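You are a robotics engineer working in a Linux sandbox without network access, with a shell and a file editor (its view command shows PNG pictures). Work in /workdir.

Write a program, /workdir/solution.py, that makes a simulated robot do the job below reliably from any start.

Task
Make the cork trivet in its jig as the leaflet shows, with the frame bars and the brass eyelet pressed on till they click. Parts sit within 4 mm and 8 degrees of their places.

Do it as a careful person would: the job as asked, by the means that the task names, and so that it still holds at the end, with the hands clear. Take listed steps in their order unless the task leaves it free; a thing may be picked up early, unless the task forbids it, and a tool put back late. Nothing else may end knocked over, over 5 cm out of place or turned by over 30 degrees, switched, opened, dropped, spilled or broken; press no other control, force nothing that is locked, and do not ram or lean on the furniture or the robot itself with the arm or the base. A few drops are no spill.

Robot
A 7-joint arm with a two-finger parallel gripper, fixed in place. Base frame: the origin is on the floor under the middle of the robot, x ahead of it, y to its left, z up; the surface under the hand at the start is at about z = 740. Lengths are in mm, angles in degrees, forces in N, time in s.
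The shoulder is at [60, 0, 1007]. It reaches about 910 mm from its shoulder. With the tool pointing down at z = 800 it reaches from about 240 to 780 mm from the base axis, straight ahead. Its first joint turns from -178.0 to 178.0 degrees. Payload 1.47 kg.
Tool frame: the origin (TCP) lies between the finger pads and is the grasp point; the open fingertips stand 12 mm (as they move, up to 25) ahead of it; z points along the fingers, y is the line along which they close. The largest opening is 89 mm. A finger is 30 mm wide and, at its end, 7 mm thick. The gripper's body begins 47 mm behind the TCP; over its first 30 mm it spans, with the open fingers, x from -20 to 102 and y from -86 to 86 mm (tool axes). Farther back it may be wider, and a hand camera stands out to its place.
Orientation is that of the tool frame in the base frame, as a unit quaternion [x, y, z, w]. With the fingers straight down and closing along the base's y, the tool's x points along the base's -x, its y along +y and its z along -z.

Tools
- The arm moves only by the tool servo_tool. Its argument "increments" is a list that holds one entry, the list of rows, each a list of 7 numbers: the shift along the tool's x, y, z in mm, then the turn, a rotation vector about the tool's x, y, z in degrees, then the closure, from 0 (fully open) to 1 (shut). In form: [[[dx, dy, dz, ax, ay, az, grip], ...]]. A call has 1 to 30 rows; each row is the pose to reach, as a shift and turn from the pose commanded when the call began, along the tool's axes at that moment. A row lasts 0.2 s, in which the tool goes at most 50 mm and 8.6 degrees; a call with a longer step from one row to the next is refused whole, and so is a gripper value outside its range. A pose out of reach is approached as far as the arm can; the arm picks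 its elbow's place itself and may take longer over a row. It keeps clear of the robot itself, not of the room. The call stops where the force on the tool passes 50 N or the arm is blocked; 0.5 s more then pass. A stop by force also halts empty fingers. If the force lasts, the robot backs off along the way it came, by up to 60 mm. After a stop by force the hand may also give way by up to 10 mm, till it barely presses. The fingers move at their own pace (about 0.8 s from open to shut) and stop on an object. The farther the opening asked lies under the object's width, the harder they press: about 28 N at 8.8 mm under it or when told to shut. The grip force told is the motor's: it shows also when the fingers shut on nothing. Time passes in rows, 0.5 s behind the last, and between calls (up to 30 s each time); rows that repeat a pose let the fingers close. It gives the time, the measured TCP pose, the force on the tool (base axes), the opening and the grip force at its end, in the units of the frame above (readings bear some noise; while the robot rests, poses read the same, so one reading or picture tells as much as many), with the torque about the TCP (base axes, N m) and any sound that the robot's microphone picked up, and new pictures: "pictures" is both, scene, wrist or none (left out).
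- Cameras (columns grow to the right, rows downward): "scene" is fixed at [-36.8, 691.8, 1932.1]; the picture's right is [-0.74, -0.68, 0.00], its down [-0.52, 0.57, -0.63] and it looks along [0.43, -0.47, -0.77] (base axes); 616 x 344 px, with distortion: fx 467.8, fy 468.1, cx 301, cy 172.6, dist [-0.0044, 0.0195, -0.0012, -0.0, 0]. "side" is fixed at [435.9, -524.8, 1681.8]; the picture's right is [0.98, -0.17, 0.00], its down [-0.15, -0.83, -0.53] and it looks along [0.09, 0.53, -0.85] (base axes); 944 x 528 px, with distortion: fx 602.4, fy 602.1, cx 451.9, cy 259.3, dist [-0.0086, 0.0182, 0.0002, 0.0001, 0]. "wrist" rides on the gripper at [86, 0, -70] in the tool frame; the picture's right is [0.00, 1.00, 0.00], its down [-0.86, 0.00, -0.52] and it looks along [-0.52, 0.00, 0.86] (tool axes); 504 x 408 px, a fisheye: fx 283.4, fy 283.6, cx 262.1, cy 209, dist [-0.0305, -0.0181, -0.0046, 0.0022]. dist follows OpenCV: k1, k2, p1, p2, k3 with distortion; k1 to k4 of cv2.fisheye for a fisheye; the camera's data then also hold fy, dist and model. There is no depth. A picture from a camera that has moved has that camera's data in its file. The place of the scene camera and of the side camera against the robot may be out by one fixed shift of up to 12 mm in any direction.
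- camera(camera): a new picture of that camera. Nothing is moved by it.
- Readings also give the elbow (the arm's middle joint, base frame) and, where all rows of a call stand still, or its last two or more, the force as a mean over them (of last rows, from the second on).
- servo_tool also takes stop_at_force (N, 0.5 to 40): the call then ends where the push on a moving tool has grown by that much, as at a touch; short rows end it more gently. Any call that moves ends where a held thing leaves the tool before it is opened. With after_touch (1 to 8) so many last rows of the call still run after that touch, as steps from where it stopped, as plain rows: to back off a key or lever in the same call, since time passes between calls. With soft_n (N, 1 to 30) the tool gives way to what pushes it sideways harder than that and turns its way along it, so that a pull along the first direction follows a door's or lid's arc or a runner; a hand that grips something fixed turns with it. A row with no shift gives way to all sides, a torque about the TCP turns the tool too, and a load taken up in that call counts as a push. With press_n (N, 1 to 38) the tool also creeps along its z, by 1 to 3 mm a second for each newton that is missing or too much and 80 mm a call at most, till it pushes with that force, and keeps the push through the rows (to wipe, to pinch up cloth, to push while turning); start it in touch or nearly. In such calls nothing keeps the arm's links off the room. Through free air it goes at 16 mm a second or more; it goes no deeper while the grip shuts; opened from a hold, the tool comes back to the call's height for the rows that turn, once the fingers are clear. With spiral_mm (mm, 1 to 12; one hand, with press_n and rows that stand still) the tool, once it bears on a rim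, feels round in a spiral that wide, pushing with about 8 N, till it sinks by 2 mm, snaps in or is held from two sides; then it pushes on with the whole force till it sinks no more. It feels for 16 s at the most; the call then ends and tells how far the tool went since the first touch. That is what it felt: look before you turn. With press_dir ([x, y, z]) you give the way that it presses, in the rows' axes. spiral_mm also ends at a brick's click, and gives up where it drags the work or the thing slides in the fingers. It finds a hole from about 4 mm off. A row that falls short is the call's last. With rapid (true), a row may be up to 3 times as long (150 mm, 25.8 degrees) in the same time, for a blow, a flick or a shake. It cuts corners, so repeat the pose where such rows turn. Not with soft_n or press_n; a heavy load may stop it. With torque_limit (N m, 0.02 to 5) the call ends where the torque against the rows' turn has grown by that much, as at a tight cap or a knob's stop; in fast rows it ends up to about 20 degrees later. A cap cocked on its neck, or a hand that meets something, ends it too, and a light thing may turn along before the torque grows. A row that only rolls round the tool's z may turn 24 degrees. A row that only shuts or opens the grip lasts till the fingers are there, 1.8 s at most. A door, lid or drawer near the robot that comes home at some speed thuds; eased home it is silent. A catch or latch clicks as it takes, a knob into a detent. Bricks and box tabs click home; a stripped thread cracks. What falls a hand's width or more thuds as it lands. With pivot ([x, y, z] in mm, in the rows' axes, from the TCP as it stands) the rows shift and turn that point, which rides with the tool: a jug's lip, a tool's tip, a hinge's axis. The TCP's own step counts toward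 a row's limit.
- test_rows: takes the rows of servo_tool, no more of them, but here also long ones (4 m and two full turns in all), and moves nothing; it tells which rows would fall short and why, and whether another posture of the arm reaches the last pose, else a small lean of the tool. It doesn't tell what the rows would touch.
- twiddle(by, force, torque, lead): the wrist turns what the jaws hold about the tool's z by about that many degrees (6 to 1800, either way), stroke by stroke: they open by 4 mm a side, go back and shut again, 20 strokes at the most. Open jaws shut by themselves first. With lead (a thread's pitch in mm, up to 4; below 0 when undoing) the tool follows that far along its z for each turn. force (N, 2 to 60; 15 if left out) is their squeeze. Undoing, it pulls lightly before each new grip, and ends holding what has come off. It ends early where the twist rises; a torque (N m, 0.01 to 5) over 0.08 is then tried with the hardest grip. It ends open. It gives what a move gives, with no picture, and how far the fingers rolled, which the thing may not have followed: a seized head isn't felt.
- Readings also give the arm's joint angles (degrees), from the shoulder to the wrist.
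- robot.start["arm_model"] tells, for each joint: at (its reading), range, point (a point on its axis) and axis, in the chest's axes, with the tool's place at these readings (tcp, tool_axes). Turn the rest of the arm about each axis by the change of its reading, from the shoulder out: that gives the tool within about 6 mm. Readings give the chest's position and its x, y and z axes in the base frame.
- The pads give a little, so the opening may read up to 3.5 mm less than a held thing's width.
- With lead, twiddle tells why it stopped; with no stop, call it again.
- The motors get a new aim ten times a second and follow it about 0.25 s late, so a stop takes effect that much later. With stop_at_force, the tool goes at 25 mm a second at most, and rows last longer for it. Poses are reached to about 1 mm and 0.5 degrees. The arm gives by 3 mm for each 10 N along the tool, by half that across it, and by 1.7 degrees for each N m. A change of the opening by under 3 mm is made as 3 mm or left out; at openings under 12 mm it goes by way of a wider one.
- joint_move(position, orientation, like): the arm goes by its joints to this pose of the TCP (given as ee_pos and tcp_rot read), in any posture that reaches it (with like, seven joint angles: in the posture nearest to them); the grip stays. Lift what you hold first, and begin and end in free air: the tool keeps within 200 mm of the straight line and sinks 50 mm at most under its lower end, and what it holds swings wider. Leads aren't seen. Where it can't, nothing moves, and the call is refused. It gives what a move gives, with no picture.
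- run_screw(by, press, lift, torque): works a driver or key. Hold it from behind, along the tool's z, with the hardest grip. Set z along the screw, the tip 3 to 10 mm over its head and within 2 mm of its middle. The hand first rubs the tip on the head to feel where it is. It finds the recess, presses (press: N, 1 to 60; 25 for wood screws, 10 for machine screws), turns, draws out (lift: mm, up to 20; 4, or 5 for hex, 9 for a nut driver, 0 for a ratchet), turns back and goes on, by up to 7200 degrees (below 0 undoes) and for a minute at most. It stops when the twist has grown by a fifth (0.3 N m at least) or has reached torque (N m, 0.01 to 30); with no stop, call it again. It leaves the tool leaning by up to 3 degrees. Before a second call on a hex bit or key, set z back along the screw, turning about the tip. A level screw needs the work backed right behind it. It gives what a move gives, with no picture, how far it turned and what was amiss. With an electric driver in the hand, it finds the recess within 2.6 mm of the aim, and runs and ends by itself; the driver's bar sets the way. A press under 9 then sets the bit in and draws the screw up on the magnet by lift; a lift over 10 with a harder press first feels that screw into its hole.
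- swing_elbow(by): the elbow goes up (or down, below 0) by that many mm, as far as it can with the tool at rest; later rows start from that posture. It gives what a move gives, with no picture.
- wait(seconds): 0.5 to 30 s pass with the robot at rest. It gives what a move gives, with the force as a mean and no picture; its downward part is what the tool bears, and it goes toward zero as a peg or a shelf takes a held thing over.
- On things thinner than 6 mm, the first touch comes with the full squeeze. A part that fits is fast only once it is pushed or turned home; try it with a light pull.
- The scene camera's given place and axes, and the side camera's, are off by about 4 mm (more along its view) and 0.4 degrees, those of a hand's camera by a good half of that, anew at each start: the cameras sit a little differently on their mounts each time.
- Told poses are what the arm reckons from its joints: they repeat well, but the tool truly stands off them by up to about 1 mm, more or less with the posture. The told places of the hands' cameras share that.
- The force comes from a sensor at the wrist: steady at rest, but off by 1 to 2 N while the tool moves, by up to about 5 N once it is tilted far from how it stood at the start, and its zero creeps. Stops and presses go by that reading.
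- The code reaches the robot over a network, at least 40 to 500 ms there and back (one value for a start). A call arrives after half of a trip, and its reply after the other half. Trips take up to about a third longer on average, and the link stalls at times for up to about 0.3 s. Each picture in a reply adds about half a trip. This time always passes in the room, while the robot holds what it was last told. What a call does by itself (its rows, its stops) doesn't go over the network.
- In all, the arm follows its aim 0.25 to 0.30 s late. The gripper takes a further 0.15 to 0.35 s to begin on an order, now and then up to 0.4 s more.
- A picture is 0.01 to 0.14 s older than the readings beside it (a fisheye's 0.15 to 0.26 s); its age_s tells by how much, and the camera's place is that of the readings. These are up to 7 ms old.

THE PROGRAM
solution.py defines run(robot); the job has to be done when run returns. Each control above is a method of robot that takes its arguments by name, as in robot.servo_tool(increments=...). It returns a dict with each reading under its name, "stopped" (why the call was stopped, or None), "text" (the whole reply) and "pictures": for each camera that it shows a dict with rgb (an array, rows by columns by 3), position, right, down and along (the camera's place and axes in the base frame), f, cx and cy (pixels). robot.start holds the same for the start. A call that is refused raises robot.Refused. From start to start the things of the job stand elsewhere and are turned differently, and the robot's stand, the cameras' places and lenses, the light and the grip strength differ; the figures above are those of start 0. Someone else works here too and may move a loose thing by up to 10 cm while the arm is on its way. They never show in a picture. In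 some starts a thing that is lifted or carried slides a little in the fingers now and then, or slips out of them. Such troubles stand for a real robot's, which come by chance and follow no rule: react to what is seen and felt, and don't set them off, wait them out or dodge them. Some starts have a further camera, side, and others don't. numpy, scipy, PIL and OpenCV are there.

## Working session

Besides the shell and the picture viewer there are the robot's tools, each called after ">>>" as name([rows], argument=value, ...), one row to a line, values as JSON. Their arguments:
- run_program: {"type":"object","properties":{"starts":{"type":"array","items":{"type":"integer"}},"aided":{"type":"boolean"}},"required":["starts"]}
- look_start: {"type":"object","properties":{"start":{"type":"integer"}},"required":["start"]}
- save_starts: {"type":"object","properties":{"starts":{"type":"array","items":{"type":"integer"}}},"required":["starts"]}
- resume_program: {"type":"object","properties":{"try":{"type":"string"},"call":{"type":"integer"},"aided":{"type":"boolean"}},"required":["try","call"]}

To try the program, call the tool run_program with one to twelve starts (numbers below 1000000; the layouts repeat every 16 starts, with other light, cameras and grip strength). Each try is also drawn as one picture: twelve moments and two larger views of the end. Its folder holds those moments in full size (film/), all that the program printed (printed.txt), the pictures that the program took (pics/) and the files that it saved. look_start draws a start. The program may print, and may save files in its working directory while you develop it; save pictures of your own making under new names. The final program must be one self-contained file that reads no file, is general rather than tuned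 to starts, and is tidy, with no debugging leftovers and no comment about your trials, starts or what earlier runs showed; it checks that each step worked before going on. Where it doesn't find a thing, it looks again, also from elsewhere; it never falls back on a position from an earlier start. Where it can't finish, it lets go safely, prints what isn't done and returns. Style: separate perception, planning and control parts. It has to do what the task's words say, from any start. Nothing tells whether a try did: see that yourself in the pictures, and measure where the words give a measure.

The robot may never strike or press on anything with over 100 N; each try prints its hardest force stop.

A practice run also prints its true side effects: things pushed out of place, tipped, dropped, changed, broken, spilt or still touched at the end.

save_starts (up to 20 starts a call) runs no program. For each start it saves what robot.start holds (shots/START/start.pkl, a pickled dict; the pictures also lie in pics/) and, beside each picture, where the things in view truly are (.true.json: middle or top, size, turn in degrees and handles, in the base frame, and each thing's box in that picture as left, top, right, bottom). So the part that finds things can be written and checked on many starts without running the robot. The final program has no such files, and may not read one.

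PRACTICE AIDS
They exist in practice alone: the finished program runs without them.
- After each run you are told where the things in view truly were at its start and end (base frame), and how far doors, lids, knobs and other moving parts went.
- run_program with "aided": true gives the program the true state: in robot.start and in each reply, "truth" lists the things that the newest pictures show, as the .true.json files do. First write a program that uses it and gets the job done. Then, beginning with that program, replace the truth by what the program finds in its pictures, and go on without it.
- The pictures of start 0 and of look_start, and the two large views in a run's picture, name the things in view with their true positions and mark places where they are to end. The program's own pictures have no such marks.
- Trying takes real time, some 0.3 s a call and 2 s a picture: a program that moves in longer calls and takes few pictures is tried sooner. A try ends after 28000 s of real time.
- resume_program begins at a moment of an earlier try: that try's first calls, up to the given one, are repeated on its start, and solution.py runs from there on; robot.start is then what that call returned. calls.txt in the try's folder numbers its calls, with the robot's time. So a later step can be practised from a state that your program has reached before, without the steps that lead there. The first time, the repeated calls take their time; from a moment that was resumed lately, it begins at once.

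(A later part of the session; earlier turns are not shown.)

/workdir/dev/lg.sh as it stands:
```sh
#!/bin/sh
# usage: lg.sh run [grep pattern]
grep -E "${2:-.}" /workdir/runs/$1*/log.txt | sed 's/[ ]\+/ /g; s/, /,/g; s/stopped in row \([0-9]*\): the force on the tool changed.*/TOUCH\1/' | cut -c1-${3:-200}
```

```bash
cd /workdir; sh dev/lg.sh 013_start45 '.' 170 | sed 's/F \[[^]]*\]//' | head -30; echo; sh dev/lg.sh 013_start44 '.' 190 | awk '/DROP short/{f=1} f' | grep -v 'look_down' | head -24
```

```text
 1 t 1.4 travel<stand_back<find_the_work [443.0,115.2,1100.4] [-180.0,-0.0,0.0]  g 88.9 J [-45,-16,87,-148] 
 2 t 5.1 take_posture<stand_back<find_the_work [442.9,115.4,1100.2] [16.8,-0.2,-0.3]  g 88.9 J [-1,-1,84,0] 
 3 t 7.7 travel<look_from<look_down [613.2,81.5,1049.8] [8.3,30.8,0.1]  g 88.9 J [-5,-1,33,1] PIC 
 4 t 11.6 travel<look_from<look_down [560.4,-250.6,1050.2] [-26.5,31.0,0.0]  g 88.9 J [-22,-4,33,2] PIC 
 5 t 14.8 travel<look_from<look_down [509.3,96.3,1049.4] [11.7,31.1,-0.4]  g 88.9 J [-1,-2,34,2] 
 6 t 18.1 travel<look_from<look_down [467.2,385.0,1050.1] [43.5,31.2,-0.3]  g 88.9 J [13,2,33,-1] PIC 
 7 t 22.2 travel<look_from<look_down [392.0,-83.0,1049.8] [-12.9,30.9,0.2]  g 88.9 J [-9,-11,46,7] 
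 8 t 26.2 travel<look_from<look_down [326.4,-492.6,1049.9] [-61.6,31.1,0.0]  g 88.9 J [-40,-8,33,6] PIC 
 9 t 31.0 travel<look_from<look_down [244.8,57.1,1049.5] [12.4,31.0,0.0]  g 88.9 J [6,10,80,-6] 
 10 t 35.6 travel<look_from<look_down [173.1,549.0,1050.1] [78.1,31.0,0.3]  g 88.9 J [68,24,36,-17] PIC 
 11 t 39.6 travel<look_from<look_down [99.9,96.7,1050.2] [6.9,31.2,0.3]  g 88.9 J [25,8,105,36] 
 !!! SETBACK a move was cut short (None)
 12 t 40.4 free_the_hand<recover<assemble [100.0,96.9,1050.6] [7.0,31.3,0.1]  g 88.9 J [25,8,105,36] 
 13 t 42.6 travel<stand_back<find_the_work [181.6,289.8,1084.3] [6.9,31.0,-0.1]  g 88.9 J [41,14,72,44] 
 !!! SETBACK a move was cut short (None)
 14 t 43.5 free_the_hand<recover<assemble [181.6,289.8,1084.2] [6.9,31.0,-0.1]  g 88.9 J [41,14,72,44] 
 15 t 45.4 travel<stand_back<find_the_work [215.0,369.0,1100.1] [6.9,31.0,-0.1]  g 88.9 J [44,0,65,58] 
 16 t 47.3 take_posture<stand_back<find_the_work [214.8,368.9,1099.4] [67.6,-0.1,-0.1]  g 88.9 J [-1,0,84,0] 
 17 t 50.7 travel<look_from<look_down [526.8,309.8,1050.0] [33.8,31.0,0.0]  g 88.9 J [-16,-2,33,2] PIC 
 18 t 54.6 travel<look_from<look_down [619.4,-13.5,1049.9] [-1.6,30.8,0.2]  g 88.9 J [-34,-6,33,5] PIC 
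 19 t 57.8 travel<look_from<look_down [425.1,278.3,1049.5] [36.8,30.9,-0.3]  g 88.9 J [-12,-11,35,9] 
 20 t 61.0 travel<look_from<look_down [263.8,521.7,1048.9] [68.3,30.8,0.1]  g 88.9 J [-1,0,33,0] PIC 
 21 t 65.0 travel<look_from<look_down [395.5,65.6,1049.9] [12.8,31.2,0.0]  g 88.9 J [-18,-23,49,16] 
 22 t 69.0 travel<look_from<look_down [510.7,-332.1,1049.5] [-36.4,31.2,0.2]  g 88.9 J [-58,-15,34,10] PIC 
 23 t 73.6 travel<look_from<look_down [202.8,130.2,1049.7] [37.3,30.9,-0.2]  g 88.9 J [4,3,78,2] 
 24 t 78.2 travel<look_from<look_down [-71.4,544.8,1050.5] [103.4,30.7,0.2]  g 88.9 J [45,10,34,-7] PIC 
 25 t 82.2 travel<look_from<look_down [-14.3,346.6,1049.3] [71.3,31.1,0.1]  g 88.9 J [-16,-41,61,65] 
 !!! SETBACK a move was cut short (None)
 26 t 83.1 free_the_hand<recover<assemble [-14.0,346.4,1049.4] [71.4,31.0,0.0]  g 88.9 J [-16,-40,61,65] 
 27 t 84.7 travel<stand_back<find_the_work [-24.1,391.6,1100.5] [71.4,31.0,0.0]  g 88.9 J [-18,-38,63,61] 

 DROP short [605.0,150.0,740.0]
 !!! SETBACK dropped short
142 t 367.2 free_the_hand<recover<assemble [605.9,150.0,818.0] [8.4,-0.1,0.1] F [-0.3,0.1,0.4] g 0.0 J [0,0,48,7] 
143 t 370.8 travel<stand_back<recover [427.2,158.1,1100.2] [8.4,-0.1,0.1] F [-0.3,0.0,0.2] g 0.0 J [4,1,84,14] 
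144 t 372.0 take_posture<stand_back<recover [428.3,157.4,1100.2] [23.1,-0.1,0.1] F [-0.5,0.1,-0.1] g 0.0 J [3,1,84,-1] 
 PARTS [('plain',439,-48,80),('plain',747,-94,88),('red',795,-54,88),('red',731,38,88),('plain',515,108,88),('plain',593,14,88),('red',407,120,92),('red',601,-58,88),('eyelet',515,168,45)]
150 t 394.6 travel<look_from<inspect [564.5,215.9,889.5] [23.2,15.2,-0.1] F [-0.4,-0.2,0.2] g 88.8 J [2,-1,32,1] PIC 
 STRAY short h 32.0 score 0.93 0.97 ([609.0,163.0,768.0],8,'on board',[77.0,-22.0,28.0])
151 t 398.6 travel<touch_height<locate_stray [608.5,162.6,839.5] [98.2,-0.1,0.1] F [-0.2,0.1,0.5] g 88.8 J [8,-5,51,-78] 
152 t 400.6 shut<touch_height<locate_stray [608.4,162.6,839.6] [98.2,-0.1,0.1] F [-0.5,-0.1,0.4] g 0.0 J [8,-5,51,-78] 
153 t 403.7 feel_down<touch_height<locate_stray [609.1,162.8,789.3] [98.2,-0.1,0.1] F [-0.5,-0.1,1.3] g 0.0 J [8,-6,45,-78] TOUCH12
154 t 407.6 travel<look_from<inspect [564.5,215.8,890.0] [23.1,15.1,0.2] F [-0.4,-0.2,0.3] g 88.8 J [0,0,32,0] PIC 
 STRAY short h 21.1 score 0.92 0.96 ([609.0,159.0,757.0],4,'on board',[81.0,-22.0,17.0])
155 t 410.9 travel<rescue<recover [608.5,159.0,812.5] [3.9,-0.1,-0.2] F [-0.7,0.1,0.5] g 46.1 J [-4,2,47,11] 
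156 t 414.2 feel_down<rescue<recover [609.0,158.8,772.5] [4.0,-0.0,-0.1] F [-0.5,-0.4,2.3] g 46.4 J [-4,3,42,10] 
157 t 415.6 shut<grip<rescue [608.9,166.0,773.9] [4.8,0.4,0.3] F [0.6,7.3,4.0] g 25.9 J [-3,3,42,10] 
158 t 417.0 travel<set_down<rescue [608.2,158.5,832.4] [3.9,-0.2,-0.3] F [-0.6,0.0,-2.1] g 24.0 J [-4,2,50,11] stopped in row 4: the held thing left the tool; the commanded pose is now the m
 !!! SETBACK a move was cut short (stopped in row 4: the held thing left the tool; the commanded pose is now the measured one)
159 t 417.9 free_the_hand<recover<assemble [608.0,158.4,832.8] [3.9,-0.4,-0.6] F [-0.6,0.2,-1.9] g 24.0 J [-4,2,50,11] 
160 t 420.3 travel<set_down<free_the_hand [445.3,214.8,832.9] [29.0,-0.1,-0.2] F [-0.2,0.0,-2.0] g 24.0 J [4,-1,40,1] 
161 t 423.7 feel_down<set_down<free_the_hand [444.9,215.1,775.1] [29.1,0.4,0.0] F [-0.4,-0.2,0.9] g 24.0 J [4,-2,30,1] TOUCH10
162 t 425.4 open_to<set_down<free_the_hand [444.9,215.1,775.1] [29.1,0.4,0.0] F [0.0,0.1,0.5] g 38.1 J [4,-2,30,1] 
163 t 426.2 set_down<free_the_hand<recover [444.9,215.1,775.1] [29.1,0.4,0.0] F [0.0,-0.1,0.3] g 38.1 J [4,-2,30,1] 
164 t 427.7 travel<set_down<free_the_hand [444.6,214.7,830.4] [29.1,0.1,-0.0] F [-0.1,0.1,0.3] g 38.1 J [4,-1,39,1] 
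```

```bash
cd /workdir && sh dev/lg.sh 013_start41 '.' 170 | sed 's/F \[[^]]*\]//' | awk '/DROP eyelet/{f=1} f' | grep -v 'look_down' | grep -E 'LIES|PARTS|grip|set_down|STRAY' | head -30; echo;  sh dev/lg.sh 013_start41 '.' 190 | sed -n '22,75p' | grep -E 'insert|press|feels|line_up'
```

```text
 PARTS []
 STRAY eyelet h 32.0 score 0.85 0.86 ([548.0,-357.0,767.0],45,'on board',[-14.0,-66.0,27.0])
 STRAY eyelet h 38.4 score 0.88 0.88 ([550.0,-359.0,774.0],45,'on board',[-15.0,-63.0,34.0])
298 t 787.3 shut<grip<rescue [550.5,-359.1,796.6] [-44.9,0.2,0.1]  g 23.2 J [-2,2,49,7] 
299 t 789.6 travel<set_down<rescue [512.4,-295.7,829.2] [-33.4,-0.1,0.2]  g 23.2 J [0,0,47,0] 
300 t 793.0 feel_down<set_down<rescue [512.6,-295.9,771.2] [-33.4,-0.1,0.2]  g 23.2 J [-1,1,39,0] TOUCH12
301 t 794.7 open_to<set_down<rescue [512.6,-295.9,771.2] [-33.4,-0.1,0.2]  g 38.0 J [-1,1,39,0] 
302 t 795.6 set_down<rescue<recover [512.6,-295.9,771.2] [-33.4,-0.1,0.2]  g 38.0 J [-1,1,39,0] 
303 t 797.1 travel<set_down<rescue [512.2,-295.6,829.7] [-33.4,-0.1,0.2]  g 38.0 J [-1,1,47,0] 
 PARTS [('eyelet',514,-298,45)]
312 t 827.2 shut<grip<pick [513.5,-297.1,774.8] [-36.4,-0.1,0.1]  g 23.2 J [-2,1,40,2] 

 24 t 80.7 travel<look_from<line_up [609.0,-471.8,819.1] [34.9,0.5,-2.1] F [0.3,-0.1,-0.4] g 17.9 J [3,-3,72,-75] PIC 
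 FIT measure_board<line_up d [0.11,0.58,0.0] [0.0,0.0,-0.12] sup 0.94 at [573.8,-420.5,739.8] -145.2 
 25 t 82.2 insert<fill<next_step [608.6,-472.1,798.4] [34.9,0.5,-2.1] F [0.1,-0.2,-0.4] g 17.9 J [3,-3,70,-75] 
 26 t 84.1 feel_down<insert<fill [609.2,-472.1,787.1] [34.9,0.5,-2.1] F [0.4,-0.2,-0.3] g 17.9 J [3,-3,68,-75] 
 27 t 85.8 open_to<insert<fill [609.2,-472.0,787.1] [34.9,0.5,-2.1] F [0.2,-0.1,0.0] g 27.0 J [3,-3,68,-75] 
 28 t 87.1 touch_height<feels_seated<make_fast [609.6,-472.0,809.1] [34.9,0.5,-2.1] F [0.2,-0.3,-0.1] g 27.0 J [3,-3,71,-75] 
 29 t 88.8 shut<touch_height<feels_seated [609.5,-472.0,808.9] [34.9,0.5,-2.1] F [0.2,-0.2,0.0] g 0.0 J [3,-3,71,-75] 
 30 t 92.2 feel_down<touch_height<feels_seated [610.2,-472.9,790.9] [34.9,0.4,-2.1] F [0.0,0.0,0.9] g 0.0 J [3,-3,70,-75] TOUCH13
 31 t 93.2 press<make_fast<fill [610.5,-472.7,790.6] [35.0,0.4,-2.4] F [-0.2,-0.2,5.2] g 0.0 J [3,-3,69,-74] 
 32 t 94.3 press<make_fast<fill [610.6,-472.9,790.4] [34.9,0.5,-2.6] F [-0.8,1.1,7.6] g 0.0 J [3,-3,68,-74] 
 33 t 95.4 press<make_fast<fill [610.3,-473.2,789.4] [34.9,0.4,-2.5] F [-1.5,1.9,9.9] g 0.0 J [3,-3,68,-74] snap 
 49 t 137.7 travel<look_from<line_up [537.2,-368.3,817.7] [34.6,0.1,-0.0] F [0.2,-0.1,-0.3] g 17.9 J [3,-2,51,-71] PIC 
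 FIT measure_board<line_up d [0.04,0.06,0.0] [0.0,0.0,0.16] sup 0.89 at [573.8,-420.6,739.8] -145.0 
 50 t 139.1 insert<fill<next_step [536.2,-368.0,798.5] [35.0,-0.1,-0.1] F [0.1,-0.2,-0.5] g 17.9 J [3,-2,49,-71] 
 51 t 141.0 feel_down<insert<fill [536.5,-368.1,786.6] [35.0,-0.2,0.1] F [0.1,-0.2,-0.2] g 17.9 J [3,-3,48,-71] 
 52 t 142.5 open_to<insert<fill [536.5,-368.1,786.7] [35.0,-0.1,-0.1] F [0.1,-0.1,0.0] g 27.0 J [3,-3,48,-71] 
 53 t 143.8 touch_height<feels_seated<make_fast [537.4,-368.5,809.7] [35.0,-0.2,0.1] F [0.1,-0.2,-0.1] g 27.0 J [3,-2,50,-71] 
 54 t 145.5 shut<touch_height<feels_seated [537.4,-368.5,809.6] [35.0,-0.1,-0.1] F [0.2,-0.2,-0.2] g 0.0 J [3,-2,50,-71] 
 55 t 148.5 feel_down<touch_height<feels_seated [537.3,-368.5,790.7] [35.0,-0.2,0.1] F [0.0,-0.2,0.4] g 0.0 J [3,-3,48,-71] TOUCH12
 56 t 149.6 press<make_fast<fill [538.3,-369.1,790.5] [35.0,-0.1,-0.3] F [-0.8,1.0,7.1] g 0.0 J [3,-3,48,-71] 
 57 t 150.7 press<make_fast<fill [538.3,-369.1,790.4] [35.0,-0.1,-0.3] F [-2.6,2.3,10.5] g 0.0 J [3,-2,48,-71] 
 58 t 151.8 press<make_fast<fill [538.1,-368.8,789.2] [35.0,-0.1,-0.4] F [-3.5,2.3,13.5] g 0.0 J [3,-3,48,-71] snap 
```

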